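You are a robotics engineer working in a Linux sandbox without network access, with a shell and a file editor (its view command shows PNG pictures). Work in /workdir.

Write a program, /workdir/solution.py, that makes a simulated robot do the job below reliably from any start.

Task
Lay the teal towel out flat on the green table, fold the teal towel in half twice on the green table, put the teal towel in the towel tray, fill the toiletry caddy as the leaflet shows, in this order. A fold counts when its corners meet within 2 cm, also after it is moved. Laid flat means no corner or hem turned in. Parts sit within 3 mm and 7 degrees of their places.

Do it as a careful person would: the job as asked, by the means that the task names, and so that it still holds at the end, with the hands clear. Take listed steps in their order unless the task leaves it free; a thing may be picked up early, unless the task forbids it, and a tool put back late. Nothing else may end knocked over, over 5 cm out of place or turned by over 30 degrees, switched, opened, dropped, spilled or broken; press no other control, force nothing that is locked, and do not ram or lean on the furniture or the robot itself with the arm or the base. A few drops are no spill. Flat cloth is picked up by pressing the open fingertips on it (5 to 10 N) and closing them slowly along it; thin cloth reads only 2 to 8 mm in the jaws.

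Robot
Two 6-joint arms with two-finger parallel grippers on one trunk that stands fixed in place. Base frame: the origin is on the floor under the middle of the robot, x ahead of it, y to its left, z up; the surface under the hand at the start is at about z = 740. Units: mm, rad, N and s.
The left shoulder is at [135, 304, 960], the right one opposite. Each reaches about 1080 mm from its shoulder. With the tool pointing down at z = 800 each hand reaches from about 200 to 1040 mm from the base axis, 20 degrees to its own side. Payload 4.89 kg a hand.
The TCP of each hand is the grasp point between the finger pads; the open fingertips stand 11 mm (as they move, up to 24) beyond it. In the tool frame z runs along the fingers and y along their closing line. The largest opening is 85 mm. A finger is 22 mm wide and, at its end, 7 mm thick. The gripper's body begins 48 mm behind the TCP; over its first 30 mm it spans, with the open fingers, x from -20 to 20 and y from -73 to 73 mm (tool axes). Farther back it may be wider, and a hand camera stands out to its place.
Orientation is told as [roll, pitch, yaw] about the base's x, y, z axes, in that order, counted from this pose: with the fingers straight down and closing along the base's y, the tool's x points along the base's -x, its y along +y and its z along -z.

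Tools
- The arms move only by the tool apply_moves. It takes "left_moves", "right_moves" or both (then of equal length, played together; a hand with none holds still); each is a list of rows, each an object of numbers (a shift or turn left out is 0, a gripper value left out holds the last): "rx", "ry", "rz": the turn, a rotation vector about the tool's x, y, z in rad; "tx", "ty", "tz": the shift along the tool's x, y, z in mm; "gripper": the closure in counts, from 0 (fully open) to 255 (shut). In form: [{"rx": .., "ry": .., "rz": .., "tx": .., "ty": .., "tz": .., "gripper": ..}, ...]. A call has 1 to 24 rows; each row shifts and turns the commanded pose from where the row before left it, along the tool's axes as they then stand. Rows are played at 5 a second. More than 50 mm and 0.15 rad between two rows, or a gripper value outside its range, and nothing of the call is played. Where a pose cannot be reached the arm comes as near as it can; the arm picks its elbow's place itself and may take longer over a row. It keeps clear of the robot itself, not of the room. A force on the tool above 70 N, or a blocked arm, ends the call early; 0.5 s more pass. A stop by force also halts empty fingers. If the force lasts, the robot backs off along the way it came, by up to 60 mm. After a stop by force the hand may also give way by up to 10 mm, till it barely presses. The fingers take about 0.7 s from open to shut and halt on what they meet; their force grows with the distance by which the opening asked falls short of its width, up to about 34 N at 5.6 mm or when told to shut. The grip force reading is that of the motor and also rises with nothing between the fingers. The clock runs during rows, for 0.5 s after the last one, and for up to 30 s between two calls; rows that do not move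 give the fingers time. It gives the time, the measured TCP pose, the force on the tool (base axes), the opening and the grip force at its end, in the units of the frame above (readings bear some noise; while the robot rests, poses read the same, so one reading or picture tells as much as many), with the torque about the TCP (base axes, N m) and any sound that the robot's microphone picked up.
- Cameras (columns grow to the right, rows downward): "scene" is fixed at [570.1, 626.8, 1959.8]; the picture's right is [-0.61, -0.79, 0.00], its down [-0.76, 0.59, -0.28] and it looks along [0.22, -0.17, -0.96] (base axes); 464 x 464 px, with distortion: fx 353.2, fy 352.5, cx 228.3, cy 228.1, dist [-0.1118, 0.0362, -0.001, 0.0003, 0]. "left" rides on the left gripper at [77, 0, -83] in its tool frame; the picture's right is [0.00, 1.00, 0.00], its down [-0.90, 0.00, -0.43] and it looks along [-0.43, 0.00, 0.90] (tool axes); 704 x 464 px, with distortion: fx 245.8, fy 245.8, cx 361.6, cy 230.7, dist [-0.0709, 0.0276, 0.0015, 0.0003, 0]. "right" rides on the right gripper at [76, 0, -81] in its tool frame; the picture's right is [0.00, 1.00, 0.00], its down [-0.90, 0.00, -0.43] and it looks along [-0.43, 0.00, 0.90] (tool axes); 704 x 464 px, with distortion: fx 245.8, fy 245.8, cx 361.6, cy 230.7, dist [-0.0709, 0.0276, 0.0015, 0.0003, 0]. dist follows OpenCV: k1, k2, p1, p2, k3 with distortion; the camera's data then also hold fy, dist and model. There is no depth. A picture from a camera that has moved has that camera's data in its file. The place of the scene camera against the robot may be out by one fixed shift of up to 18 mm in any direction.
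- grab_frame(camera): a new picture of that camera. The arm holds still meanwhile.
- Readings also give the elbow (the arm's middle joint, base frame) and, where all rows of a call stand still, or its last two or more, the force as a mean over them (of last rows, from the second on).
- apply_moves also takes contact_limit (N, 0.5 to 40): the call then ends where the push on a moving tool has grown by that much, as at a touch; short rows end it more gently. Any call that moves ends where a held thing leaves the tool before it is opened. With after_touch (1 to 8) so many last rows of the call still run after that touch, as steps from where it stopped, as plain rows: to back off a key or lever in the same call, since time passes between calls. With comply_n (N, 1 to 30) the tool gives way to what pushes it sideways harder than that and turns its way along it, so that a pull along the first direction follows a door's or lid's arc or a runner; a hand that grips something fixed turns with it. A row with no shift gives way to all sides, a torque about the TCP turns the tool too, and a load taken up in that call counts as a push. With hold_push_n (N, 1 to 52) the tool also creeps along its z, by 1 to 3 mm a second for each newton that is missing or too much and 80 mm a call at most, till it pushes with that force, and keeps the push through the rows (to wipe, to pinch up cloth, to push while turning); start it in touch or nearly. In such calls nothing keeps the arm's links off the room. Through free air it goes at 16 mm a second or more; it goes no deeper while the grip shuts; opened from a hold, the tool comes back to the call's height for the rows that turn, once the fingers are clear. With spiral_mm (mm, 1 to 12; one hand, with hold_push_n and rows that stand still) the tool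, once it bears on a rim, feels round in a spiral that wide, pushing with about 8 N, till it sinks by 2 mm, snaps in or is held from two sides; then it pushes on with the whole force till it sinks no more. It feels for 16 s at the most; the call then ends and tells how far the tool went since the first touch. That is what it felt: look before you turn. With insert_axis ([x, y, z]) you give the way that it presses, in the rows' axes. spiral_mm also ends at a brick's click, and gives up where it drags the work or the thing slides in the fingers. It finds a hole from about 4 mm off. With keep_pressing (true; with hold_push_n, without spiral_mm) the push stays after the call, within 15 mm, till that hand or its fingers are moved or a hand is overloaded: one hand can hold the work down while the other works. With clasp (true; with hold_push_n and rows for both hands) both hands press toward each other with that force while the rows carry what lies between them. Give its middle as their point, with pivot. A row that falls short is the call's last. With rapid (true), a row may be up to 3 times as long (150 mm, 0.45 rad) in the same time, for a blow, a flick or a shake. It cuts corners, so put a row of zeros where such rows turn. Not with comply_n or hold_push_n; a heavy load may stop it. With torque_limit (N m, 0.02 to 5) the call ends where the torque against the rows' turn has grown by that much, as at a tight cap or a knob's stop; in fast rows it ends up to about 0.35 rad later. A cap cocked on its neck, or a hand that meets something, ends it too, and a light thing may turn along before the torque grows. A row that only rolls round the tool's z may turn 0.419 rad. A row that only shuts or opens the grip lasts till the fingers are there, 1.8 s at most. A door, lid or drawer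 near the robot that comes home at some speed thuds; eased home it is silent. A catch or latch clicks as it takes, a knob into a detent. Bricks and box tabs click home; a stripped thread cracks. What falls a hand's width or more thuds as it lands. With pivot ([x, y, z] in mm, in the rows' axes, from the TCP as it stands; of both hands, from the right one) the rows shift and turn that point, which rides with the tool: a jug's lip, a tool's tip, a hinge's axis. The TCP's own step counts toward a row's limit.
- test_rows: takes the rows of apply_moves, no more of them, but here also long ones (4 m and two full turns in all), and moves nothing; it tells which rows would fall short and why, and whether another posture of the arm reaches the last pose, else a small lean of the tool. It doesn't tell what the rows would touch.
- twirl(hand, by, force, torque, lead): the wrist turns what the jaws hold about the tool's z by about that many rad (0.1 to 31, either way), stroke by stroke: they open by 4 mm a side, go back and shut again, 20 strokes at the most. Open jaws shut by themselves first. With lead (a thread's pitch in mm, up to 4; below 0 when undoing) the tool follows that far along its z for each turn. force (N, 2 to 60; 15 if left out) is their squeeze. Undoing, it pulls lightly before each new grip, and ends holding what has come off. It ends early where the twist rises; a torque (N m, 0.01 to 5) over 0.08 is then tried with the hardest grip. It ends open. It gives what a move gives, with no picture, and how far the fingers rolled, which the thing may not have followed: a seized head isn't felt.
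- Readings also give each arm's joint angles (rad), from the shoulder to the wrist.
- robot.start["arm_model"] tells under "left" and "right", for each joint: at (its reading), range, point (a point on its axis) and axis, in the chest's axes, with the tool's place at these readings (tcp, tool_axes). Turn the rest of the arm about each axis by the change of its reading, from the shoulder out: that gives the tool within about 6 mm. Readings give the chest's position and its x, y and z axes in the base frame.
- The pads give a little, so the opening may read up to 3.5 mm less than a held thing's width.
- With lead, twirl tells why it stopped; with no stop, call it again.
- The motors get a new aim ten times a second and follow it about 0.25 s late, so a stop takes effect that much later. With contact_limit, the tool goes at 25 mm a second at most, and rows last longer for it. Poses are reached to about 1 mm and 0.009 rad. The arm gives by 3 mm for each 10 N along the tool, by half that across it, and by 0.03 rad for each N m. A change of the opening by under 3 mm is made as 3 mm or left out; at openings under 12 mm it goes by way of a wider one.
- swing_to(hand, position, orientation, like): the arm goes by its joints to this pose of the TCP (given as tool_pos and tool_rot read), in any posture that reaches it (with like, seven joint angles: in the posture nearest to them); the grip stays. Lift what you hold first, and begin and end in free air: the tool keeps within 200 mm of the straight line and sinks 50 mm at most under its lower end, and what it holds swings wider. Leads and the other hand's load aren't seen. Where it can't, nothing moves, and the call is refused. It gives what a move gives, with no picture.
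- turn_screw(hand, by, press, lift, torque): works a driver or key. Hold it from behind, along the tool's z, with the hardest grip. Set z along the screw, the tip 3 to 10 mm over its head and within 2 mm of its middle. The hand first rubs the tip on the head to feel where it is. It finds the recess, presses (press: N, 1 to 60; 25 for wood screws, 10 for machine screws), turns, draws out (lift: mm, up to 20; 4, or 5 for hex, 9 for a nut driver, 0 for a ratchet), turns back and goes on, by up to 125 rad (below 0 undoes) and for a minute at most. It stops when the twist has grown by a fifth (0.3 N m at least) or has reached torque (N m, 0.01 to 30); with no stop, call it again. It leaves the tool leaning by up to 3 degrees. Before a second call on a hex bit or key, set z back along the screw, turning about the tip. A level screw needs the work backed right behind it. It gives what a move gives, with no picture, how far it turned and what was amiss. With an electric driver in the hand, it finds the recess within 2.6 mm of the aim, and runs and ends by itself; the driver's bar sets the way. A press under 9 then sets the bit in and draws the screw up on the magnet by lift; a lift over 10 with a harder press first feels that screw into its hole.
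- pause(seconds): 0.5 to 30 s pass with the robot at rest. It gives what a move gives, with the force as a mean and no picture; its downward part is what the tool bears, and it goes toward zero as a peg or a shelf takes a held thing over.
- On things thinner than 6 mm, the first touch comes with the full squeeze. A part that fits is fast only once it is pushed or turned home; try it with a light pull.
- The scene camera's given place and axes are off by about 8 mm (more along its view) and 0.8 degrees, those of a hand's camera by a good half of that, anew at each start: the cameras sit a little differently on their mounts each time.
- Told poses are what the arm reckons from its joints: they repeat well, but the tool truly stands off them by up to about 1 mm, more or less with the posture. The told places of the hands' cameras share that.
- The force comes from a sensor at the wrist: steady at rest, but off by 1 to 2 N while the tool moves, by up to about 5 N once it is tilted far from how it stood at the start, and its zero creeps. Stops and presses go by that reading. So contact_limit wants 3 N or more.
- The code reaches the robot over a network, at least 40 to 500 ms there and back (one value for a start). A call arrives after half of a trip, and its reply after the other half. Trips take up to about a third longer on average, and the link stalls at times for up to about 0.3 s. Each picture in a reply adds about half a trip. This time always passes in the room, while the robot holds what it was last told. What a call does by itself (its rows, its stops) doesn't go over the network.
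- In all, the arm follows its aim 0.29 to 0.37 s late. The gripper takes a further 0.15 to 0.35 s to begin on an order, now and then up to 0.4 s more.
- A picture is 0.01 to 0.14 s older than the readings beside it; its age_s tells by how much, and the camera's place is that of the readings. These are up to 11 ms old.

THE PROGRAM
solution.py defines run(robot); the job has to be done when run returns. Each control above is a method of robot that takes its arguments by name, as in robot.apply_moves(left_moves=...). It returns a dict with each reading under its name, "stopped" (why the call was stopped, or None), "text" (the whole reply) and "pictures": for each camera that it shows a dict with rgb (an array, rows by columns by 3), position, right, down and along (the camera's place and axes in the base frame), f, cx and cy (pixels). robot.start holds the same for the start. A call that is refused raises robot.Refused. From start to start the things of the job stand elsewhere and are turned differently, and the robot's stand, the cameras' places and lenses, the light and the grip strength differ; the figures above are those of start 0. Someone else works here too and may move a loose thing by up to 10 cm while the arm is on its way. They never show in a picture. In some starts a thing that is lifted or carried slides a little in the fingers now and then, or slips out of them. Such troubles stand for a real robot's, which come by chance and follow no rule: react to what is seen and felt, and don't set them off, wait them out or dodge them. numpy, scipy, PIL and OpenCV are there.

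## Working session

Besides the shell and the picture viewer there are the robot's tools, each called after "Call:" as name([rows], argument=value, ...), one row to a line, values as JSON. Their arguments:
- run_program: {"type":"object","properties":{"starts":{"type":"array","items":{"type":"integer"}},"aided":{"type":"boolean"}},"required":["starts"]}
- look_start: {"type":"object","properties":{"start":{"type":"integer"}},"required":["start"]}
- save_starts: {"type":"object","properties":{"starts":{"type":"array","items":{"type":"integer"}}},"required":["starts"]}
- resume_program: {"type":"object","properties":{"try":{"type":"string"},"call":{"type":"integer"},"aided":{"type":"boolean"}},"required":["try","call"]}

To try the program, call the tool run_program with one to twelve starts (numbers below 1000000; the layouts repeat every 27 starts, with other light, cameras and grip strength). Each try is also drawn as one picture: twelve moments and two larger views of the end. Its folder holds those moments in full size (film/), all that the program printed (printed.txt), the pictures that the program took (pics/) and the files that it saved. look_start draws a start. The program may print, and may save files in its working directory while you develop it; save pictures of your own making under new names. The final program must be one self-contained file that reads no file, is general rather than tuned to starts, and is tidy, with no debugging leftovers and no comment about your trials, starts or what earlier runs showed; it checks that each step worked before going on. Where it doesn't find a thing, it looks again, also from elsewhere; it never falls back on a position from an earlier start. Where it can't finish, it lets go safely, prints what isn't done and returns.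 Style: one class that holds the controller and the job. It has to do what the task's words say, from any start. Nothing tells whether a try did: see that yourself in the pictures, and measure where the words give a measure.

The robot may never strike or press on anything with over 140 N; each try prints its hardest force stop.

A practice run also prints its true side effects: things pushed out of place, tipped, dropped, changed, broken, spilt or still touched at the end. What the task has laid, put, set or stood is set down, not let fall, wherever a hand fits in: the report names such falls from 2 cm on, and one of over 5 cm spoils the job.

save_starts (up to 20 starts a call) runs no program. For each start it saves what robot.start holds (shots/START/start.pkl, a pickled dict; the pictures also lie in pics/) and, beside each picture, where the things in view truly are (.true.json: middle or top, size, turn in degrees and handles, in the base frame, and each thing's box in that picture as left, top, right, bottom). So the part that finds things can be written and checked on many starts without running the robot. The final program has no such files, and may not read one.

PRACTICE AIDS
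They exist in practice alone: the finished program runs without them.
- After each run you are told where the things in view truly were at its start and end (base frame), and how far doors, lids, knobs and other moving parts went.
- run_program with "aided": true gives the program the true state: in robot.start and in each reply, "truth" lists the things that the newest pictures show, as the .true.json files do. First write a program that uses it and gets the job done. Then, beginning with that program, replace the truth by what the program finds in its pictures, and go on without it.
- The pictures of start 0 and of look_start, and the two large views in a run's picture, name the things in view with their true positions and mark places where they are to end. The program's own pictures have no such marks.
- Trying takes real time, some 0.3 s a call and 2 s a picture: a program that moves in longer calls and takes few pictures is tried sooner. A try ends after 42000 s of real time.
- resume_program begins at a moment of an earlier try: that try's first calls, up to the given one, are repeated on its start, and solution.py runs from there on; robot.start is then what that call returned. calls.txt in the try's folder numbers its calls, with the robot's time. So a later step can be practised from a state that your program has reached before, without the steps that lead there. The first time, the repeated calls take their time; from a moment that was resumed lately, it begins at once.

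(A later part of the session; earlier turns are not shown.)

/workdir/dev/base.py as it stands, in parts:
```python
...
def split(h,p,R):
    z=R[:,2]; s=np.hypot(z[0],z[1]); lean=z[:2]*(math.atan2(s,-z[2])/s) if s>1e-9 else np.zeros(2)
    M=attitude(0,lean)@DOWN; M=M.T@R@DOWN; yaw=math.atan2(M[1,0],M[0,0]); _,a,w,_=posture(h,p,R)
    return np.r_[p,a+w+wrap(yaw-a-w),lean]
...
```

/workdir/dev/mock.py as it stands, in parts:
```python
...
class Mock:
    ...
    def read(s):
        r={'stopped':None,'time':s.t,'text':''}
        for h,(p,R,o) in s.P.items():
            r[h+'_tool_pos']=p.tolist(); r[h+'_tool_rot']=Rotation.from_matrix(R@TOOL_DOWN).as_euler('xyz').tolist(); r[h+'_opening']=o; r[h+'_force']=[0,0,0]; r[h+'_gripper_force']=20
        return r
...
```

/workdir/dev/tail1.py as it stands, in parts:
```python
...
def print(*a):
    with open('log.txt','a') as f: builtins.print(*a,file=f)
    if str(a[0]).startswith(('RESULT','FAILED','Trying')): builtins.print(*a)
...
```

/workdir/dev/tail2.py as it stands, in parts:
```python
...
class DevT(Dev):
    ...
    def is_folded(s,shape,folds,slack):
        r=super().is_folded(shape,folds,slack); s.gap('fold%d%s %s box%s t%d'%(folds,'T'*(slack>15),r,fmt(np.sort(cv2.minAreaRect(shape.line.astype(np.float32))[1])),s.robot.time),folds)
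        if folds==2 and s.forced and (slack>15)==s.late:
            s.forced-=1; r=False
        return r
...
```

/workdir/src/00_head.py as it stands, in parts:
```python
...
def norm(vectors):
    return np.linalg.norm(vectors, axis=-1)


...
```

```bash
cd /workdir; sed -i "s/'T'\*(slack>15)/'T'*int(slack>15)/" dev/tail2.py; cat dev/lg.sh; for s in 0 1 3; do echo "== $s"; grep -vE "flatspot|caddy|^#[0-9]+ t[0-9]+ (cal|table|parts)" runs/042_start$s/log.txt | awk '/RESULT flat/{exit} {print}' | cut -c1-190; done
```

```text
#!/bin/bash
grep -v "caddy\|force on the tool\|flatspot\|hardest\|stops so far" /workdir/runs/$1/log.txt | sed 's/ open [0-9.]*//; s/ top [0-9]*//; s/^\(#[0-9]*\) t[0-9]* /\1 /' | cut -c1-${2:-130}
== 0
#42 t79 SEE (69,301,3) (-65,242,2) (-128,278,9) (110,129,6) open 0.26 top 68
      area 0.254 box (209,212) room 106 (37,88)f17 (-45,160)f8 (-107,156)f16 (-125,277)f31 (-50,285)f25 (47,306)f22 (65,296)f33 (67,304)f22 (85,251)f17 (84,263)f21 (112,131)f6 (39,115)f11
#46 t98 pinch l(77,155,4) o6.9 | x39 l0.00
#47 t104  carry l(-139,199,687) | (-185,251,480) (-155,238,233) (-97,157,330) (-120,203,677) open 0.13 top 715
#52 t115 tailseen (-166,217,245) err(-9,-11,14) | (-181,256,479) (-157,228,231) (-92,172,330) (-121,203,676) open 0.13 top 715
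#54 t124 tail r(-150,216,250) o3.7 R to corners (19,110,236,427) L (22,219,362,456)
#55 t129  carry r(-258,125,380) l(125,-13,379) | (61,72,172) (-270,129,367) (-173,111,213) (140,-21,364) open 0.27 top 424
#56 t133  tauten 407 -> 469 (76,41,198) (-270,129,366) (-133,68,218) (198,-45,364) open 0.23 top 412
#57 t138  carry r(-172,360,55) l(261,204,56) | (117,143,6) (-186,362,43) (-105,168,4) (278,200,42) open 0.44 top 88
#59 t141  letgo (107,147,5) (-186,362,44) (-129,167,3) (267,223,38) open 0.54 top 88
#65 t152  letgo (107,147,5) (-176,432,9) (-129,167,3) (267,223,38) open 0.58 top 45
#70 t160 SEE (107,147,5) (-176,432,9) (-129,167,3) (267,223,38) open 0.58 top 45
      area 0.610 box (244,509) room -2 (107,147)f4 (-129,167)f5 (-173,442)f15 (294,224)f6
#74 t174 pinch l(110,192,6) o6.4 | x39 l0.00
#76 t181  carry l(-138,200,687) | (-133,175,666) (-138,219,324) (-115,119,488) (-137,150,573) open 0.12 top 711
#80 t188 tailseen (-129,213,336) err(0,-3,12) | (-133,175,666) (-129,216,324) (-107,128,488) (-135,151,572) open 0.11 top 711
#82 t194 tail r(-114,211,341) o2.8 R to corners (14,185,238,329) L (32,125,219,361)
#83 t199  carry r(-256,126,380) l(43,17,380) | (33,-11,368) (-265,129,371) (-112,57,241) (39,-58,266) open 0.25 top 419
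#84 t202  tauten 318 -> 358 (71,-25,367) (-265,128,371) (-101,27,254) (82,-67,261) open 0.21 top 416
#85 t208  carry r(-172,360,56) l(158,240,55) | (152,211,42) (-182,362,47) (-50,183,4) (240,132,3) open 0.34 top 90
#87 t212  letgo (167,198,19) (-182,362,47) (-70,179,3) (241,160,3) open 0.4 top 91
#93 t222  letgo (167,198,19) (-191,386,3) (-69,179,3) (241,160,3) open 0.43 top 35
#98 t231 SEE (167,198,19) (-191,386,3) (-69,179,3) (241,160,3) open 0.43 top 35
      area 0.436 box (190,486) room 6 (-69,180)f4 (-198,393)f20 (244,159)f5
#102 t249 pinch l(-51,221,4) o6.9 | x49 l0.00
#103 t255  carry l(-136,203,687) | (-172,225,244) (-176,202,461) (-146,164,679) (-134,167,334) open 0.1 top 703
#107 t261 tailseen (-170,218,251) err(-7,-2,8) | (-162,220,243) (-171,197,460) (-146,164,679) (-116,167,334) open 0.1 top 703
#109 t267 tail r(-155,217,254) o3.9 R to corners (20,95,207,428) L (40,230,356,447)
#110 t273  carry r(-256,126,381) l(123,-13,380) | (-273,131,384) (50,91,182) (97,-44,386) (-136,76,162) open 0.2 top 412
#111 t276  tauten 403 -> 464 (-273,129,384) (70,58,211) (154,-65,384) (-86,63,194) open 0.17 top 410
#112 t281  carry r(-172,361,56) l(257,205,55) | (-190,361,61) (119,165,13) (237,170,53) (-62,143,3) open 0.4 top 84
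#114 t284  letgo (-190,361,61) (114,169,13) (194,169,3) (-69,141,3) open 0.45 top 84
#122 t304 pinch l(-66,160,5) o3.9 | x-69 l0.00
#123 t309  carry l(76,143,456) r(-152,141,460) | (-156,159,466) (-182,91,136) (62,150,65) (95,141,454) open 0.09 top 474
#124 t312  carry r(-155,-84,425) l(73,-84,424) | (-156,-65,428) (-209,-90,94) (58,-33,38) (91,-89,422) open 0.12 top 435
#125 t314  tauten 227 -> 241 (-171,-66,428) (-221,-100,92) (48,-68,34) (89,-88,422) open 0.09 top 435
#126 t319  carry r(-164,216,106) l(73,215,105) | (-165,232,116) (-223,-40,-80) (60,-6,-131) (92,214,102) open 0.53 top 124
#127 t319   drape {'lead': -17.6, 'width': 234.9}
#128 t322  carry r(-163,415,12) l(73,432,12) | (-169,430,23) (-210,74,12) (86,48,3) (92,431,12) open 0.84 top 33
#130 t325  letgo (-200,474,4) (-209,73,12) (86,48,3) (88,464,12) open 0.96 top 12
#135 t334 SEE (-200,474,4) (-209,73,12) (86,48,3) (88,464,12) open 0.96 top 12
      area 0.995 box (301,423) room 15 (-217,71)f8 (-200,478)f6 (88,468)f4 (85,48)f4
== 1
#42 t95 SEE (104,301,3) (-32,244,2) (-94,282,10) (120,142,37) open 0.26 top 68
      area 0.250 box (208,211) room 6 (-10,162)f9 (-14,171)f33 (-73,156)f19 (-89,280)f35 (-7,290)f27 (101,295)f28 (122,250)f22 (117,270)f23 (136,129)f12 (53,103)f17
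#46 t110 pinch l(34,160,7) o5.9 | x55 l0.00
#47 t117  carry l(-40,201,686) | (-23,131,364) (-77,277,342) (-145,163,492) (-75,146,534) open 0.12 top 687
#52 t130 tailseen (-8,144,364) err(79,-132,22) | (-13,141,362) (-87,275,342) (-136,165,488) (-66,144,532) open 0.12 top 687
#54 t138 tail r(8,143,370) o3.5 R to corners (16,131,179,188) L (165,222,327,349)
#55 t143  carry r(-223,125,381) l(51,24,381) | (-235,126,391) (-67,114,71) (-44,56,213) (-41,116,336) open 0.16 top 421
#56 t146  tauten 293 -> 334 (-233,126,390) (-51,79,82) (-26,40,243) (-33,93,378) open 0.14 top 420
#57 t152  carry r(-138,360,55) l(164,249,54) | (-149,358,65) (-44,86,9) (26,198,13) (52,335,51) open 0.38 top 95
#59 t156  letgo (-149,358,65) (-44,86,9) (18,207,11) (73,387,5) open 0.45 top 95
#67 t177 pinch l(-38,104,4) o3.9 | x-71 l0.00
#68 t183  carry l(107,142,456) r(-118,140,460) | (-124,149,470) (125,140,457) (131,95,192) (-137,177,290) open 0.16 top 490
#69 t186  carry r(-120,-85,425) l(107,-85,424) | (-124,-74,435) (124,-87,424) (131,-124,158) (-143,-55,252) open 0.16 top 454
#70 t190  tauten 227 -> 285 (-179,-75,437) (124,-87,425) (118,-133,159) (-189,-73,255) open 0.15 top 458
#71 t195  carry r(-174,216,105) l(107,215,105) | (-177,225,118) (124,215,104) (146,-10,3) (-190,92,3) open 0.47 top 138
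#72 t195   drape {'lead': 33.5, 'width': 279.4}
#73 t200  carry r(-175,465,12) l(105,431,13) | (-180,473,24) (122,430,16) (143,185,36) (-193,250,3) open 0.61 top 45
#75 t204  letgo (-170,495,13) (117,464,11) (144,185,36) (-193,250,3) open 0.68 top 47
#80 t214 SEE (-170,495,13) (117,464,11) (144,185,36) (-193,250,3) open 0.68 top 47
      area 0.686 box (341,347) room 2 (-196,250)f7 (-189,452)f16 (-176,498)f7 (113,467)f3 (148,185)f14
#85 t240 pinch l(91,431,7) o5.5 | x62 l0.39
#87 t247  carry l(-43,203,686) | (-3,270,332) (-18,237,667) (31,232,447) (-86,133,229) open 0.15 top 690
#91 t255 tailseen (-85,143,230) err(2,1,2) | (7,269,333) (-17,236,667) (37,218,447) (-87,142,228) open 0.15 top 690
#93 t262 tail r(-69,142,234) o2.3 R to corners (7,178,247,446) L (47,253,363,462)
#94 t267  carry r(-234,125,379) l(169,-21,381) | (-132,80,201) (188,-11,340) (54,-11,155) (-240,126,381) open 0.2 top 425
#95 t272  tauten 428 -> 500 (-63,70,231) (257,-37,339) (77,-1,188) (-240,125,381) open 0.15 top 416
#96 t277  carry r(-146,361,56) l(311,192,55) | (-31,189,3) (338,206,19) (100,66,3) (-152,360,59) open 0.43 top 93
#98 t281  letgo (-54,183,3) (306,237,9) (90,71,3) (-154,360,59) open 0.52 top 93
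#104 t294  letgo (-55,183,3) (306,237,9) (90,71,3) (-151,407,6) open 0.58 top 42
#109 t303 SEE (-55,183,3) (306,237,9) (90,71,3) (-151,407,6) open 0.58 top 42
      area 0.589 box (255,489) room -2 (90,72)f5 (-55,184)f4 (-156,412)f16 (-128,433)f14 (315,246)f24
#113 t323 pinch l(-34,224,5) o7.4 | x62 l0.00
#114 t328  carry l(-43,203,686) OFF(5,0,-4) | (-60,161,673) (23,224,363) (-112,211,534) (-74,189,509) open 0.13 top 708
#118 t336 tailseen (24,222,366) err(-1,2,3) | (-60,161,673) (25,220,363) (-112,211,533) (-73,187,509) open 0.13 top 708
#120 t344 tail r(40,223,370) o2.3 R to corners (4,185,230,325) L (46,168,180,332)
#121 t349  carry r(-233,126,379) l(48,25,380) | (21,-11,393) (-235,127,376) (-35,13,224) (-121,48,401) open 0.2 top 420
#122 t352  tauten 299 -> 342 (60,-25,392) (-234,127,375) (-13,29,238) (-84,47,412) open 0.18 top 415
#123 t358  carry r(-148,361,55) l(167,247,55) | (143,209,67) (-150,360,52) (38,169,3) (-4,293,91) open 0.26 top 91
#125 t361  letgo (156,217,19) (-150,360,52) (20,159,3) (-28,300,49) open 0.31 top 84
#133 t388 pinch l(18,179,4) o6.6 | x-49 l0.00
    #134 stopped in row 22 (left hand): the held thing left the tool; the comma | stopped in row 22 (left hand): the held thing left the tool; the commanded pose is now the measured one
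#134 t393  carry l(88,146,434) OFF(-1,-11,-26) r(-126,183,438) OFF(31,-29,-22) | (-113,168,88) (-126,185,435) (-135,267,195) (-96,121,3) open 0.13 top 461
Trying again: the towel slipped from the fingers.
#141 t416  letgo (-10,256,5) (-89,461,9) (-19,357,3) (40,147,3) open 0.36 top 47
#146 t427 SEE (-10,256,5) (-89,461,9) (-19,357,3) (40,147,3) open 0.36 top 47
      area 0.357 box (183,364) room 53 (27,115)f21 (-91,288)f12 (-76,413)f30 (-87,393)f25 (-91,465)f7 (80,339)f31 (50,108)f10
#150 t443 pinch l(27,196,7) o8.6 | x57 l0.00
#151 t449  carry l(-48,202,685) | (-72,188,577) (-48,299,362) (-94,227,392) (-50,178,637) open 0.1 top 708
#155 t456 tailseen (-47,297,365) err(0,0,3) | (-72,188,577) (-47,297,362) (-91,235,392) (-50,178,637) open 0.1 top 708
#157 t463 tail r(-31,299,370) o2.7 R to corners (18,91,239,294) L (54,112,299,339)
#158 t468  carry r(-233,125,380) l(49,22,381) | (24,-41,298) (-247,127,391) (-141,9,154) (32,-16,348) open 0.25 top 410
#159 t472  tauten 300 -> 378 (88,-39,287) (-246,126,390) (-65,84,159) (101,-41,347) open 0.16 top 406
#160 t478  carry r(-148,360,55) l(199,233,55) | (151,149,10) (-161,359,66) (-56,127,3) (187,193,21) open 0.43 top 82
#162 t481  letgo (152,149,25) (-162,358,67) (-56,125,3) (179,180,9) open 0.51 top 82
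#170 t507 pinch l(-50,144,4) o5.9 | x-71 l0.00
#171 t513  carry l(97,143,455) r(-128,140,459) | (10,120,130) (-133,149,472) (113,141,454) (95,126,66) open 0.1 top 479
#172 t516  carry r(-129,-85,426) l(97,-85,425) | (-8,-81,97) (-132,-75,438) (112,-87,422) (88,-48,37) open 0.13 top 444
#173 t518  tauten 226 -> 255 (-34,-93,113) (-161,-75,438) (112,-86,422) (62,-73,37) open 0.1 top 445
#174 t524  carry r(-156,219,107) l(97,215,105) | (-22,-9,-68) (-158,226,120) (112,214,102) (60,-12,-129) open 0.47 top 127
#175 t524   drape {'lead': -29.9, 'width': 248.9}
#176 t528  carry r(-153,402,13) l(97,432,14) | (10,100,3) (-157,409,27) (113,431,13) (108,53,3) open 0.7 top 36
#178 t532  letgo (10,100,3) (-148,395,19) (113,463,10) (108,53,3) open 0.76 top 36
#183 t542 SEE (10,100,3) (-148,395,18) (113,463,10) (108,53,3) open 0.77 top 36
      area 0.782 box (268,420) room 18 (-81,42)f10 (-159,436)f15 (109,466)f4 (109,52)f6
#188 t568 pinch l(80,436,7) o6.6 | x63 l0.37
#190 t576  carry l(-44,201,686) | (-67,127,232) (20,218,451) (-14,227,695) (-21,196,325) open 0.11 top 706
#194 t583 tailseen (-69,126,260) err(-7,5,27) | (-62,120,233) (21,218,451) (-15,226,696) (-20,199,325) open 0.11 top 706
#196 t589 tail r(-54,125,264) o3.1 R to corners (32,101,221,445) L (41,244,362,459)
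#197 t594  carry r(-232,125,380) l(140,-11,380) | (-261,129,370) (6,36,182) (176,6,366) (-120,87,153) open 0.21 top 423
#198 t599  tauten 397 -> 471 (-260,127,369) (43,31,222) (247,-21,364) (-68,60,187) open 0.12 top 421
#199 t604  carry r(-148,361,55) l(285,201,56) | (-176,356,45) (92,149,3) (320,224,50) (-49,142,3) open 0.37 top 96
#201 t608  letgo (-176,356,45) (60,146,3) (237,160,9) (-62,143,3) open 0.43 top 97
#209 t630 pinch l(-60,164,4) o3.5 | x-66 l0.00
#210 t636  carry l(97,141,456) r(-129,141,460) | (-127,172,456) (-51,150,171) (38,161,71) (115,140,455) open 0.11 top 495
#211 t639  carry r(-128,-85,426) l(97,-85,425) | (-119,-55,422) (-24,-139,148) (30,-12,47) (116,-86,423) open 0.16 top 461
#212 t641  tauten 226 -> 239 (-135,-57,423) (-36,-98,150) (24,-40,46) (114,-85,423) open 0.13 top 462
#213 t646  carry r(-139,217,104) l(98,215,105) | (-137,242,102) (-60,-30,-6) (22,-24,-117) (117,214,103) open 0.46 top 143
#214 t646   drape {'lead': -45.0, 'width': 232.5}
#215 t651  carry r(-136,386,13) l(96,431,12) | (-131,405,13) (-20,127,15) (77,49,3) (115,430,14) open 0.64 top 52
#217 t655  letgo (-163,374,3) (-20,127,15) (77,49,3) (109,452,17) open 0.68 top 36
#222 t665 SEE (-163,374,3) (-20,127,15) (77,49,3) (109,452,18) open 0.68 top 36
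      area 0.691 box (269,410) room 36 (-112,75)f8 (-161,381)f16 (-137,433)f634 (-124,429)f17 (103,463)f8 (78,48)f4
#227 t691 pinch l(51,83,3) o5.1 | x50 l0.00
#228 t697  carry l(-47,201,686) | (-103,211,230) (-105,210,438) (-44,195,664) (-2,297,343) open 0.1 top 700
#232 t704 tailseen (-98,198,232) err(6,2,1) | (-104,196,231) (-106,199,438) (-43,195,664) (-29,299,341) open 0.1 top 700
#234 t711 tail r(-82,199,237) o2.3 R to corners (18,151,203,429) L (23,253,359,458)
#235 t716  carry r(-232,124,380) l(163,-17,381) | (-245,126,392) (45,-11,152) (156,-31,364) (-122,97,196) open 0.22 top 425
#236 t720  tauten 420 -> 487 (-244,125,391) (77,12,185) (214,-55,364) (-62,86,230) open 0.15 top 422
#237 t726  carry r(-148,360,55) l(303,194,53) | (-160,358,68) (102,85,3) (297,179,34) (-29,208,3) open 0.4 top 98
#239 t730  letgo (-160,358,67) (88,94,4) (308,237,13) (-55,201,3) open 0.5 top 98
#245 t742  letgo (-162,421,6) (88,94,4) (308,237,13) (-55,201,3) open 0.58 top 41
#250 t751 SEE (-162,421,6) (88,94,4) (308,237,13) (-55,201,3) open 0.58 top 41
      area 0.595 box (264,490) room -2 (87,92)f6 (-56,200)f5 (-168,427)f19 (-150,451)f22 (320,235)f17 (195,179)f19
#254 t767 pinch l(-34,239,6) o2.0 | x63 l0.00
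#255 t773  carry l(-44,200,686) | (5,146,507) (-5,160,520) (-35,220,336) (-81,253,324) open 0.14 top 700
#259 t780 tailseen (-35,223,339) err(37,-42,15) | (0,144,506) (-9,159,519) (-32,224,335) (-72,265,324) open 0.14 top 699
#261 t788 tail r(-19,224,344) o2.7 R to corners (21,24,185,194) L (175,193,350,360)
#262 t793  carry r(-233,125,380) l(62,18,381) | (-81,86,240) (119,74,219) (-70,65,57) (-255,128,388) open 0.15 top 427
Trying again: the towel slipped from the fingers.
#269 t817  letgo (-42,371,19) (78,203,4) (-114,327,5) (-53,388,32) open 0.3 top 60
FAILED time
== 3
#42 t87 SEE (109,302,3) (-27,244,2) (-88,280,9) (150,130,6) open 0.26 top 68
      area 0.257 box (210,211) room 74 (64,96)f16 (-15,170)f18 (-68,153)f19 (-91,283)f27 (0,289)f28 (104,300)f21 (152,130)f5
#46 t107 pinch l(116,155,4) o5.9 | x54 l0.00
#47 t112  carry l(-47,200,686) | (-56,260,480) (-46,262,235) (-73,136,314) (-32,206,672) open 0.1 top 709
#52 t124 tailseen (-110,246,263) err(-49,-23,27) | (-46,271,480) (-61,269,236) (-72,136,313) (-32,206,671) open 0.11 top 709
#54 t131 tail r(-94,248,267) o4.3 R to corners (48,121,219,411) L (22,218,378,455)
#55 t137  carry r(-230,125,380) l(142,-9,381) | (94,78,161) (-248,119,338) (-177,63,204) (148,-16,361) open 0.28 top 408
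#56 t140  tauten 395 -> 457 (97,31,197) (-244,125,336) (-112,73,229) (208,-38,361) open 0.23 top 407
#57 t145  carry r(-144,361,55) l(276,205,53) | (129,125,4) (-159,363,10) (-81,198,4) (287,203,34) open 0.41 top 82
#59 t149  letgo (121,131,3) (-160,356,11) (-109,196,4) (270,220,9) open 0.49 top 82
#65 t160  letgo (121,131,3) (-143,351,20) (-109,196,4) (270,220,9) open 0.53 top 42
#70 t169 SEE (121,131,3) (-143,351,20) (-109,196,4) (270,220,9) open 0.53 top 42
      area 0.539 box (225,431) room -3 (-110,196)f5 (-138,369)f17 (251,284)f22 (262,219)f13 (121,131)f4
#74 t188 pinch l(121,176,4) o5.9 | x54 l0.00
#75 t194  carry l(-44,202,686) | (-44,174,662) (-88,229,326) (-39,164,236) (-20,182,470) open 0.11 top 704
#79 t202 tailseen (-36,172,244) err(-6,10,8) | (-44,174,661) (-79,231,325) (-30,162,236) (-19,179,470) open 0.11 top 704
#81 t208 tail r(-21,173,248) o2.7 R to corners (12,110,222,414) L (38,219,364,452)
#82 t213  carry r(-230,125,380) l(156,-16,381) | (138,-48,376) (-133,137,210) (-241,125,376) (70,8,170) open 0.21 top 428
#83 t217  tauten 411 -> 469 (193,-68,376) (-83,88,233) (-241,124,375) (85,16,203) open 0.17 top 424
#84 t222  carry r(-145,360,55) l(288,204,55) | (276,172,41) (-35,230,3) (-156,358,51) (121,124,13) open 0.33 top 100
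#86 t226  letgo (244,177,32) (-46,222,3) (-157,357,51) (115,136,13) open 0.36 top 101
#92 t237  letgo (244,177,32) (-46,222,3) (-177,368,3) (115,136,13) open 0.39 top 56
#97 t245 SEE (244,177,32) (-46,222,3) (-177,368,3) (115,136,13) open 0.39 top 56
      area 0.400 box (180,470) room -4 (116,132)f7 (-47,222)f5 (-170,336)f16 (-184,368)f23 (288,235)f13 (263,194)f16
#101 t260 pinch l(-27,261,5) o0.0 | x66 l0.00
Trying again: the fingers did not catch the towel.
#109 t273 SEE (244,177,32) (-51,221,4) (-176,365,3) (114,136,13) open 0.39 top 55
      area 0.394 box (180,469) room -3 (116,131)f7 (-52,221)f7 (-169,331)f16 (-181,365)f21 (287,236)f14 (263,192)f16
#113 t289 pinch l(-30,261,4) o4.1 | x66 l0.00
#114 t294  carry l(-42,199,687) | (-3,222,333) (-66,173,665) (-85,171,560) (-70,123,476) open 0.1 top 701
#118 t301 tailseen (-14,216,336) err(-9,-4,3) | (-5,220,333) (-66,173,665) (-89,172,560) (-75,125,476) open 0.1 top 700
#120 t307 tail r(2,218,341) o3.2 R to corners (10,181,241,334) L (41,138,227,357)
#121 t312  carry r(-230,126,380) l(71,18,379) | (-240,126,382) (37,-5,372) (-47,3,323) (-64,82,182) open 0.18 top 406
#122 t315  tauten 320 -> 360 (-239,126,382) (73,-17,373) (-7,6,369) (-36,89,179) open 0.17 top 398
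#123 t320  carry r(-145,361,55) l(184,241,55) | (-154,358,56) (149,218,49) (75,240,45) (-3,208,3) open 0.35 top 72
#125 t324  letgo (-154,358,56) (176,184,11) (61,251,35) (-5,208,3) open 0.35 top 74
#131 t334  letgo (-142,396,4) (168,178,14) (58,259,37) (-4,208,3) open 0.4 top 66
#136 t343 SEE (-142,396,4) (168,178,14) (58,259,37) (-4,208,3) open 0.4 top 66
      area 0.418 box (203,371) room 4 (-142,398)f7 (167,325)f22 (176,181)f16
#140 t358 pinch l(-108,370,4) o4.3 | x73 l0.00
#141 t364  carry l(-39,198,685) | (-39,224,688) (34,145,340) (-68,185,214) (-65,210,443) open 0.12 top 708
#145 t371 tailseen (-40,214,208) err(20,12,-5) | (-39,225,688) (24,136,341) (-60,202,213) (-59,225,446) open 0.12 top 708
#147 t378 tail r(-24,215,213) o1.9 R to corners (29,158,237,475) L (26,241,355,472)
#148 t383  carry r(-226,125,380) l(189,-26,379) | (195,-2,369) (-99,100,202) (-238,126,407) (36,-48,187) open 0.23 top 433
#149 t387  tauten 442 -> 498 (246,-21,375) (-54,76,230) (-238,126,407) (65,-31,209) open 0.23 top 429
#150 t392  carry r(-142,362,56) l(316,192,55) | (317,217,56) (-14,197,3) (-154,360,83) (98,92,8) open 0.41 top 105
#152 t396  letgo (307,259,9) (-43,194,3) (-154,360,83) (82,102,8) open 0.5 top 106
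#158 t407  letgo (307,259,9) (-43,194,3) (-183,345,8) (82,102,8) open 0.53 top 47
#163 t416 SEE (307,259,9) (-43,194,3) (-183,345,8) (82,102,8) open 0.53 top 47
      area 0.528 box (239,491) room -3 (83,99)f4 (-42,193)f4 (-180,345)f13 (245,311)f15 (257,305)f17 (308,263)f5 (265,199)f14 (264,196)f36
#167 t435 pinch l(-25,235,5) o1.6 | x65 l0.00
    #168 stopped in row 3 (left hand): the held thing left the tool; the comman | stopped in row 3 (left hand): the held thing left the tool; the commanded pose is now the measured one
#168 t436  carry l(-25,234,80) OFF(52,-16,-605) | (299,249,9) (-51,196,6) (-185,343,5) (53,104,8) open 0.52 top 45
Trying again: the towel slipped from the fingers.
#176 t449 SEE (299,249,9) (-51,196,6) (-185,343,5) (53,104,8) open 0.52 top 45
      area 0.518 box (236,486) room -3 (54,102)f4 (-53,191)f15 (-182,340)f13 (237,305)f15 (257,291)f6 (302,252)f6 (219,172)f23
#180 t468 pinch l(-66,306,10) o8.9 | x69 l0.00
#181 t473  carry l(-37,203,686) OFF(5,0,-4) | (22,187,326) (-51,125,604) (-101,191,617) (-21,157,431) open 0.11 top 705
#185 t480 tailseen (23,187,328) err(2,-1,2) | (20,189,326) (-53,126,604) (-101,191,617) (-22,157,431) open 0.11 top 705
#187 t487 tail r(38,189,333) o2.4 R to corners (9,115,296,316) L (94,113,260,364)
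#188 t492  carry r(-227,126,380) l(85,13,380) | (-223,125,372) (-13,-28,313) (-8,15,366) (-153,65,375) open 0.25 top 402
#189 t496  tauten 331 -> 394 (-222,125,371) (43,-26,305) (55,-12,400) (-98,63,359) open 0.22 top 428
#190 t501  carry r(-142,360,54) l(220,228,55) | (-138,360,46) (110,192,3) (126,225,58) (-19,303,34) open 0.23 top 98
#192 t504  letgo (-138,360,46) (62,199,3) (95,201,6) (-69,306,20) open 0.29 top 72
#200 t528 pinch l(69,223,4) o5.9 | x-86 l0.00
#201 t534  carry l(102,142,458) r(-122,140,460) | (-118,136,452) (123,134,458) (155,112,195) (-191,170,197) open 0.16 top 470
#202 t537  carry r(-121,-85,424) l(104,-86,424) | (-118,-90,416) (125,-94,421) (152,-101,160) (-213,-43,168) open 0.21 top 434
#203 t540  tauten 225 -> 285 (-180,-89,417) (124,-94,422) (149,-127,163) (-236,-66,154) open 0.14 top 436
#204 t546  carry r(-179,215,105) l(104,215,104) | (-176,211,96) (124,206,102) (184,-4,3) (-222,-3,-47) open 0.7 top 116
#205 t546   drape {'lead': 45.0, 'width': 279.4}
#206 t550  carry r(-177,459,13) l(102,414,13) | (-174,456,4) (123,405,12) (175,160,3) (-216,166,38) open 0.8 top 38
#208 t553  letgo (-179,452,3) (119,445,10) (175,160,3) (-216,166,38) open 0.83 top 38
#213 t563 SEE (-179,452,3) (119,445,10) (175,160,3) (-216,166,38) open 0.83 top 38
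      area 0.848 box (329,408) room -3 (-232,164)f7 (-179,459)f18 (118,446)f5 (176,159)f4
#218 t588 pinch l(138,183,4) o4.3 | x54 l0.00
#219 t594  carry l(-47,200,686) | (-14,262,203) (12,215,429) (-20,201,666) (-19,180,306) open 0.09 top 687
#223 t600 tailseen (-19,255,209) err(10,-12,7) | (-29,266,202) (10,233,430) (-19,201,667) (-2,184,307) open 0.09 top 686
#225 t608 tail r(-3,256,213) o2.4 R to corners (20,135,226,457) L (34,265,384,487)
    #226 stopped in row 21 (left hand): the held thing left the tool; the comma | stopped in row 21 (left hand): the held thing left the tool; the commanded pose is now the measured one
#226 t612  carry r(-231,124,379) l(190,-30,381) | (-236,121,364) (-367,206,54) (-217,87,31) (-274,197,220) open 0.13 top 418
Trying again: the towel slipped from the fingers.
#233 t634  letgo (53,487,5) (-43,243,2) (57,174,3) (-9,367,3) open 0.3 top 53
#238 t645 SEE (53,487,5) (-43,243,2) (57,174,3) (-9,367,3) open 0.3 top 53
      area 0.293 box (152,342) room 63 (8,141)f6 (-67,199)f24 (-88,259)f23 (-73,371)f32 (-28,458)f16 (57,491)f16 (64,339)f22 (58,175)f9
#242 t660 pinch l(19,196,8) o6.5 | x61 l0.00
#243 t666  carry l(-39,200,687) | (-8,305,353) (-34,188,435) (-46,147,598) (-5,227,494) open 0.13 top 717
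#247 t673 tailseen (-8,303,356) err(-5,-4,2) | (-2,307,354) (-35,184,436) (-48,147,598) (-5,227,494) open 0.13 top 717
#249 t680 tail r(8,307,361) o2.7 R to corners (10,150,156,291) L (104,197,251,352)
#250 t685  carry r(-227,125,380) l(68,18,379) | (-237,126,383) (36,40,113) (22,-58,337) (-62,97,228) open 0.18 top 423
#251 t690  tauten 314 -> 403 (-234,125,383) (70,50,138) (90,-82,340) (-18,67,266) open 0.13 top 415
#252 t695  carry r(-142,360,54) l(229,226,55) | (-151,358,57) (92,100,3) (159,161,12) (28,203,11) open 0.41 top 89
#254 t698  letgo (-150,358,58) (92,100,3) (196,150,25) (18,199,11) open 0.49 top 90
#260 t709  letgo (-152,403,4) (92,100,3) (200,150,22) (18,199,11) open 0.57 top 51
#265 t718 SEE (-152,403,4) (92,100,3) (200,150,22) (18,199,11) open 0.57 top 51
      area 0.601 box (265,430) room -3 (112,74)f10 (-155,407)f16 (243,301)f12 (248,158)f10
#269 t737 pinch l(107,119,4) o5.9 | x52 l0.00
#270 t743  carry l(-39,204,687) | (-85,211,315) (-20,172,654) (-39,153,493) (-36,191,341) open 0.12 top 702
#274 t750 tailseen (-42,233,298) err(35,24,-16) | (-77,209,314) (-20,172,654) (-50,153,494) (-41,175,344) open 0.12 top 702
#276 t757 tail r(-27,235,303) o5.7 R to corners (19,52,209,357) L (50,200,345,375)
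#277 t762  carry r(-227,126,381) l(107,3,380) | (-225,124,400) (116,-41,371) (53,42,172) (-179,112,376) open 0.24 top 424
#278 t765  tauten 356 -> 395 (-223,124,400) (142,-52,361) (65,39,187) (-173,120,378) open 0.23 top 424
#279 t770  carry r(-142,361,55) l(223,228,56) | (-139,359,74) (227,189,32) (84,133,3) (-91,359,50) open 0.33 top 98
#281 t773  letgo (-139,359,74) (206,199,3) (77,139,3) (-96,361,48) open 0.36 top 98
#287 t784  letgo (-162,344,29) (206,199,3) (77,139,3) (-96,377,30) open 0.44 top 49
FAILED time
```

```bash
cd /workdir; cat > dev/oo.py <<'E'
import re,sys,glob,numpy as np
def P(l): return [np.array(list(map(int,m.split(',')))) for m in re.findall(r'\((-?\d+,-?\d+,-?\d+)\)',l)]
for f in sorted(sum([glob.glob(f'/workdir/runs/{r}_start*/log.txt') for r in sys.argv[1:]],[]),key=lambda f:int(re.search(r'start(\d+)',f)[1])):
    L=open(f).read().split('\n'); segs=[]
    for l in L:
        if ' SEE ' in l: segs.append([])
        if segs: segs[-1].append(l)
    print(f.split('/')[-2])
    for s,n in zip(segs,segs[1:]+[['']]):
        t='\n'.join(s); o=' %s op%s '%(s[0].split()[0],re.search(r'open ([\d.]+)',s[0])[1])
        if 'RESULT flat' in t or 'RESULT fold' in t: print(o,'flat' if 'RESULT flat' in t else 'fold'); continue
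        R=None
        for l in s:
            if ' pinch ' in l: o+=' P'+''.join(re.findall(r'([lr])\(',l))+'/'.join(re.findall(r' o([\d.]+)',l))
            elif 'tailseen' in l: o+=' e%d'%np.linalg.norm(P(l)[1]) if 'None' not in l else ' eNone'
            elif ' tail r' in l: o+=' Rc%s o%s Lc%s'%(re.search(r'corners \((\d+)',l)[1],re.search(r' o([\d.]+)',l)[1],re.search(r' L (\(.*\))',l)[1])
            elif 'tauten' in l: o+=' T'+re.search(r'-> (\d+)',l)[1]
            elif ' carry r' in l: R=P(l)[0]
            elif 'letgo' in l and R is not None and 50<R[2]<60: o+=' flap%s'%sorted(int(np.linalg.norm((q-R)[:2])) for q in P(l))[1:3]; R=None
            elif l.startswith('Trying'): o+=' !'+l[14:38]
        print(o)
E
python3 dev/oo.py 042; sed -n '/def corner_grip/,/# ---.*folding/p' src_035/30_towel.py
```

```text
042_start0
 #42 op0.26  Pl6.9 e19 Rc19 o3.7 Lc(22,219,362,456) T469 flap[197, 351]
 #70 op0.58  Pl6.4 e12 Rc14 o2.8 Lc(32,125,219,361) T358 flap[207, 375]
 #98 op0.43  Pl6.9 e10 Rc20 o3.9 Lc(40,230,356,447) T464 flap[242, 344] Pl3.9 T241
 #135 op0.96  flat
 #155 op0.51  fold
 #193 op0.27 
042_start1
 #42 op0.26  Pl5.9 e155 Rc16 o3.5 Lc(165,222,327,349) T334 flap[212, 218] Pl3.9 T285
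 #80 op0.68  Pl5.5 e3 Rc7 o2.3 Lc(47,253,363,462) T500 flap[200, 373]
 #109 op0.58  Pl7.4 e3 Rc4 o2.3 Lc(46,168,180,332) T342 flap[134, 262] Pl6.6 !the towel slipped from t
 #146 op0.36  Pl8.6 e3 Rc18 o2.7 Lc(54,112,299,339) T378 flap[252, 366] Pl5.9 T255
 #183 op0.77  Pl6.6 e28 Rc32 o3.1 Lc(41,244,362,459) T471 flap[234, 299] Pl3.5 T239
 #222 op0.68  Pl5.1 e6 Rc18 o2.3 Lc(23,253,359,458) T487 flap[184, 355]
 #250 op0.58  Pl2.0 e57 Rc21 o2.7 Lc(175,193,350,360) !the towel slipped from t
042_start3
 #42 op0.26  Pl5.9 e60 Rc48 o4.3 Lc(22,218,378,455) T457 flap[168, 350]
 #70 op0.53  Pl5.9 e14 Rc12 o2.7 Lc(38,219,364,452) T469 flap[169, 343]
 #97 op0.39  Pl0.0 !the fingers did not catc
 #109 op0.39  Pl4.1 e10 Rc10 o3.2 Lc(41,138,227,357) T360 flap[207, 233]
 #136 op0.4  Pl4.3 e23 Rc29 o1.9 Lc(26,241,355,472) T498 flap[195, 343]
 #163 op0.53  Pl1.6 !the towel slipped from t
 #176 op0.52  Pl8.9 e3 Rc9 o2.4 Lc(94,113,260,364) T394 flap[90, 259] Pl5.9 T285
 #213 op0.83  Pl4.3 e17 Rc20 o2.4 Lc(34,265,384,487) !the towel slipped from t
 #238 op0.3  Pl6.5 e6 Rc10 o2.7 Lc(104,197,251,352) T403 flap[226, 349]
 #265 op0.57  Pl5.9 e45 Rc19 o5.7 Lc(50,200,345,375) T395 flap[46, 311]
042_start7
 #43 op0.26  Pl5.3 e21 Rc17 o3.1 Lc(21,216,362,451) T486 flap[196, 359]
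 #71 op0.57  Pl5.9 !the towel slipped from t
 #84 op0.57  Pl8.1 e7 Rc16 o3.6 Lc(43,247,334,441) T471 flap[247, 252] Pl5.9 T248
 #121 op0.9  Prl5.9/6.4
 #139 op1.0  flat
 #159 op0.5  fold
 #197 op0.26 
042_start9
 #42 op0.26  Pl4.9 e15 Rc17 o4.1 Lc(21,213,372,456) T475 flap[168, 330]
 #70 op0.56  Pl6.7 e8 e8 Rc38 o2.0 Lc(46,236,349,444) !the towel slipped from t
 #100 op0.33  Pl0.0 !the fingers did not catc
 #113 op0.32  Pl0.0 !the fingers did not catc
 #125 op0.32  Pl8.1 e9 e6 e11 e18 !the towel's lowest corne
 #166 op0.26  Pl7.2 e3 Rc12 o3.2 Lc(62,106,293,368) T415 flap[192, 365]
 #194 op0.39  Pl4.9 e72 Rc72 o8.7 Lc(42,236,325,369) T396 flap[87, 200]
 #221 op0.33  Pl6.1 e147 Rc39 o3.2 Lc(12,37,342,345) T376 flap[128, 330]
 #248 op0.36  Pl3.5 e62 Rc59 o4.3 Lc(42,60,362,402) T432 flap[143, 342]
 #275 op0.4  Pl4.9 e16 Rc14 o2.3 Lc(47,222,345,434) T475 flap[251, 357] Pl4.1 T246
042_start12
 #42 op0.26  Pl6.0 e57 Rc48 o4.0 Lc(23,220,379,457) T462 flap[157, 355]
 #70 op0.54  Pl5.2 e71 Rc51 o4.8 Lc(37,116,358,363) T395 flap[23, 320]
 #97 op0.44  Pl4.0 e7 e8 Rc23 o2.8 Lc(40,225,368,447) T499 flap[221, 383]
 #130 op0.54  Pl6.4 e65 Rc12 o4.8 Lc(36,172,352,371) T393 flap[41, 321]
 #157 op0.49  Pl6.4 e49 Rc50 o3.6 Lc(39,226,369,452) T451 flap[212, 254]
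 #184 op0.61  Pl6.8 e6 e9 e9 e15 Rc55 o2.4 Lc(46,228,351,449) !the towel slipped from t
 #226 op0.35  Pl4.0 e29 e6 Rc19 o4.4 Lc(69,273,297,414) T439 flap[221, 359]
 #260 op0.59  Pl6.8 e29 Rc38 o1.6 Lc(41,221,373,450) T500 flap[216, 328]
042_start13
 #43 op0.26  Pl5.6 e55 Rc52 o3.5 Lc(22,214,363,456) T440 flap[139, 359]
 #71 op0.56  Pl6.1 e9 Rc20 o4.0 Lc(42,240,348,445) T455 flap[194, 251]
 #98 op0.4  Pl7.2 e6 Rc18 o2.4 Lc(41,232,352,442) T482 flap[265, 352] Pl6.1 T266
 #135 op0.8  Pl7.7 e11 Rc14 o2.9 Lc(23,244,366,463) T494 flap[249, 355] Pl4.0 T257
 #173 op0.78  Pl6.1 e21 Rc18 o3.2 Lc(23,249,341,448) T498 flap[246, 378] Pl6.1 T250
 #211 op0.92  Prl6.4/0.0 !the fingers did not catc
 #226 op0.99  flat
 #241 op1.0  flat
 #261 op0.52  fold
 #299 op0.27 
042_start15
 #42 op0.26  Pl5.9 e53 Rc46 o5.5 Lc(23,212,377,452) T462 flap[150, 349]
 #70 op0.51  Pl7.4 e14 Rc24 o3.1 Lc(37,226,346,443) T471 flap[216, 230] Pl5.5 T242
 #107 op0.84  Prl3.1/6.6
 #125 op1.0  flat
 #145 op0.51  fold
 #182 op0.27 
042_start16
 #42 op0.26  Pl6.9 e8 e32 e5 e18 !the towel's lowest corne
 #84 op0.36  Pl8.4 e4 Rc11 o2.8 Lc(31,262,265,389) T412 flap[135, 330]
 #112 op0.55  Pl6.9 e78 Rc57 o3.2 Lc(39,217,363,419) T438 flap[100, 365]
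 #139 op0.5  Pl8.0 e7 Rc6 o2.4 Lc(37,105,258,347) T357 flap[151, 265]
 #166 op0.41  Pl8.8 e81 Rc13 o4.3 Lc(16,146,348,386) T365 flap[180, 210]
 #193 op0.47  Pl6.4 e9 Rc17 o2.4 Lc(36,214,358,445) T477 flap[267, 364] Pl6.0 T253
 #230 op0.85  Prl6.9/7.1
 #248 op1.0  flat
 #268 op0.51  fold
 #305 op0.26 
042_start18
 #43 op0.26  Pl6.8 e28 Rc27 o2.7 Lc(21,218,362,457) T474 flap[176, 354]
 #71 op0.55  Pl4.3 e9 Rc16 o2.7 Lc(32,132,241,374) T363 flap[172, 371]
 #98 op0.39  Pl6.8 e8 Rc24 o2.4 Lc(42,223,336,425) T445 flap[241, 274] Pl5.9 T237
 #135 op0.89  Prl7.3/6.5
 #153 op1.0  flat
 #173 op0.51  fold
 #203 op0.5  fold
 #240 op0.27 
042_start22
 #43 op0.26  Pl7.2 e52 Rc42 o2.9 Lc(22,221,372,461) T460 flap[156, 355]
 #71 op0.52  Pl4.1 e4 Rc11 o3.6 Lc(46,232,348,431) T451 flap[193, 248]
 #98 op0.43  Pl5.5 e9 Rc6 o2.4 Lc(41,248,351,454) T497 flap[95, 195]
 #126 op0.41  Pl4.8 e47 e7 Rc24 o4.1 Lc(21,255,336,454) T464 flap[213, 351]
 #160 op0.59  Pl6.5 e7 Rc21 o2.4 Lc(32,229,369,458) T477 flap[199, 364]
 #188 op0.56  Pl5.3 e64 Rc63 o2.4 Lc(42,248,367,465) T464 flap[263, 314] Pl5.3 T286
 #225 op0.65  Pl4.8 e10 Rc19 o2.4 Lc(23,252,330,444) T477 flap[261, 360] Pl4.1 T273
 #263 op0.78  Pl4.3 e2 Rc15 o1.9 Lc(22,251,338,453) T482 flap[261, 373] Pl5.5 T276
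042_start26
 #43 op0.26  Pl6.8 e59 Rc53 o3.1 Lc(21,221,361,459) T459 flap[157, 360]
 #71 op0.52  Pl8.1 e112 Rc20 o2.9 Lc(41,191,365,430) T352 flap[251, 306] !there is no room for tak
 #100 op0.81  Pl3.9 e36 Rc7 o2.9 Lc(38,222,371,452) T472 flap[191, 344]
 #127 op0.51  Pl4.7 e48 e11 Rc19 o2.9 Lc(45,226,350,444) T453 flap[252, 330] Pl5.7 T255
 #170 op0.72  Pl6.0 e34 Rc32 o3.1 Lc(26,245,369,471) T479 flap[252, 329] Pl6.0 T249
 #208 op0.76  Prl5.2/3.9
 #226 op0.99  flat
 #246 op0.51  fold
 #284 op0.27 
    def corner_grip(self, hand, corner, skew):
        """A pose with room for pinching a corner, closing at about a skew to its bisector; None if there is none.

        One finger has to stand on the cloth and the other beside it, and a hand that leans has to set down both.
        The right hand rather has its camera toward its base: from there its wrist can turn either way.
        """
        straight, options = azimuth(hand, self.world(corner.point)), []
        for turn in (np.arange(-PI, PI, PI / 24) if hand == 'left' else np.r_[-.45:.5:.15, PI + .1:PI + .5:.15]):
            askew = wrap(self.heading - straight - turn - PI / 2 - bearing(corner.inward), PI)
            depth, aside = (np.interp(abs(askew), (0, PI / 4, PI / 2), values) for values in ((INSET, 20, 29), (0, 4, 14)))
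            point = corner.point + turned((depth, -math.copysign(aside, askew)), bearing(corner.inward))
            pose = aim(hand, self.world(point), straight + turn, straight + wrap(turn, PI))
            lean = norm(pose[1][:2, 2])
            if lean < .56 and abs(posture(hand, *pose)[2]) < MAX_WRIST and point[1] > 14:
                options.append((abs(abs(askew) - skew) + 2 * lean + (hand == 'right' and turn > 1), turn, pose))
        return next((pose for *_, pose in sorted(options) if self.fits(pose)), None)

    def first_corner(self, shape, skip):
        """Where to take a crumpled towel: at a sharp corner near the robot, else far out on its rim; None without room."""
        centre = shape.line.mean(0)
        options = sorted((corner for corner in shape.corners if corner.flaw < 8), key=lambda corner: corner.flaw + corner.point[1] / 40)
        for point in sorted(shape.line[::30], key=lambda point: -norm(point - centre)):
            inward = unit(bearing(centre - point))
            options.append(Corner(point + 20 * inward, inward, None))
        usable = list(itertools.islice((corner for corner in options if self.corner_grip('left', corner, 0)), skip + 1))
        return usable[skip % len(usable)] if usable else None

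    def fetch(self, shape):
        """Take the towel well inside its rim, as near to the arm as can be, and lay it in the free lane."""
        points = shape.line + .45 * (shape.line.mean(0) - shape.line)
        self.pinch({'left': outward('left', self.world(points[self.strain('left', points, 0).argmin()]))}, 50, heap=55)
        self.shift(['left'], 330 * UP, step=25)
        self.put_down()

    def lay_tail(self, inward):
        """Lift the towel by the left hand and draw it out along the table; gives the corner that trails and its distance.

        If that corner does not come to lie open, the towel is laid on its other face.
        The hand ends leaning, which lifts its elbow out of the right arm's way.
        """
        spot = np.array([self.lane_edge(100) + 22, 90, .5])
        side = math.copysign(PI / 2, math.sin(coordinates('left', *self.pose('left'))[3] - self.heading + bearing(inward)))

        def held(ahead, height, aside=0, lean=0.0):
            tip = self.world(placed(spot, (ahead, aside)), height)
            return {'left': aim('left', tip, self.heading - spot[2] + side, azimuth('left', tip), lean)}

        self.shift(['left'], 110 * UP, step=30, rest=0)
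        for side in (side, -side):
            self.carry(held(200, 380), held(130, 580), held(-20, 590), step=30, rest=5)
            self.carry(held(-20, 505), held(420, 170), held(380, 170, -110, .6), step=22, rest=0)
            self.move({'right': outward('right', self.world(spot[:2] - (20, 0), 150), .45)}, opening=85, rest=2)
            shape = trace(share([self.look('right')], ['teal'], self.world(MAP, 3)) > .55)
            corner = shape and min(shape.corners, key=lambda corner: corner.point @ unit(spot[2]), default=None)
            if corner and corner.flaw < 10:
                return corner, norm(np.r_[placed(spot, (420, 0)) - corner.point, 170])
            self.withdraw()
        raise RuntimeError("the towel's lowest corner did not come to lie open")

    def take_diagonal(self, corner, skew):
        """Get hold of two opposite corners; gives the distance between them.

        The lowest point of a hanging towel is a corner. It is laid on the table to be pinched up:
        by the right hand if it lies about a diagonal away from the left hand, else by the left hand, which starts over.
        """
        for _ in range(3):
            grip = self.corner_grip('left', corner, skew)
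            if not grip:
                break
            self.pinch({'left': grip})
            corner, width = self.lay_tail(corner.inward)
            grip = width > 388 and self.corner_grip('right', corner, PI / 4)
            if grip:
                self.pinch({'right': grip})
                return width
            self.withdraw()
            self.carry({'left': outward('left', self.world((20, 300), 150))}, {'left': outward('left', self.world((20, 300), 40))}, step=25)
            self.let_go(['left'])
            skew = PI / 4
        raise RuntimeError('no diagonal of the towel was found')

    def open_out(self, shape, attempt):
        """Get hold of a diagonal and draw the two corners that hang below it onto the table; go on with one of them."""
        corner = self.first_corner(shape, attempt // 2)
        if corner is None or attempt % 5 == 4:
            return self.fetch(shape)
        width = self.take_diagonal(corner, attempt % 2 * PI / 4)
        roll = PI * (abs(posture('right', *self.pose('right'))[2]) < PI / 2)
        end = np.array([self.flat_spot()[0] + 35, 360, -.35])

        def held(back, height, width):
            return {'right': outward('right', self.world(placed(end, (0, -back)), height), .2, roll),
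                    'left': outward('left', self.world(placed(end, (width, -back)), height))}

        self.shift(['right'], 165 * UP, step=25, rest=0)
        self.carry(held(250, 380, width - 25), step=25, rest=4)
        width = self.tauten('left', held(250, 380, 500)) - 12
        if width < 408:
            raise RuntimeError('the hands do not hold a diagonal of the towel')
        self.carry(*(held(back, height, width) for back, height in ((250, 370), (250, 290), (200, 230), (70, 115), (0, 55))), step=25)
        self.let_go(['left'])
        self.take_flap(end[:2] + (55, -235), roll)

    def take_flap(self, expected, roll):
        """With the left hand, take the corner that shares a short edge with the right hand's; then spread the towel.

        The right hand may hold either hem of its corner. It ends turned halfway, so that neither is wrapped round it.
        """
        corner, _ = self.corner_near(self.overview(expected + (40, -20), 300, 40), expected, 100)
        turn = bearing(corner.inward) - PI / 4
        right, left = self.tip('right')[:2], corner.point + turned((10, INSET), turn)
        grip = self.square(right, left, 0, PI / 2 - turn)['left']
        if not self.fits(grip, 3):
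            raise RuntimeError('there is no room for taking the corner')
        self.pinch({'left': grip})
        width = min(self.span(), 225)

        def held(offset, height, back):
            return {'right': outward('right', self.world(right + offset, height), .3, roll * (.5 + back / PI)),
                    'left': self.square(right, right + offset + width * unit(-back), height, back)['left']}

        self.carry({'left': self.square(right, left, 70, PI / 2 - turn)['left'], 'right': self.pose('right')},
                   held((20, -10), 200, .42 * PI), held((25, -70), 380, .2 * PI), held((20, -220), 460, 0), step=30, rest=0)
        self.spread(roll=roll / 2)

    # ------------------------------------------------------------ folding
```

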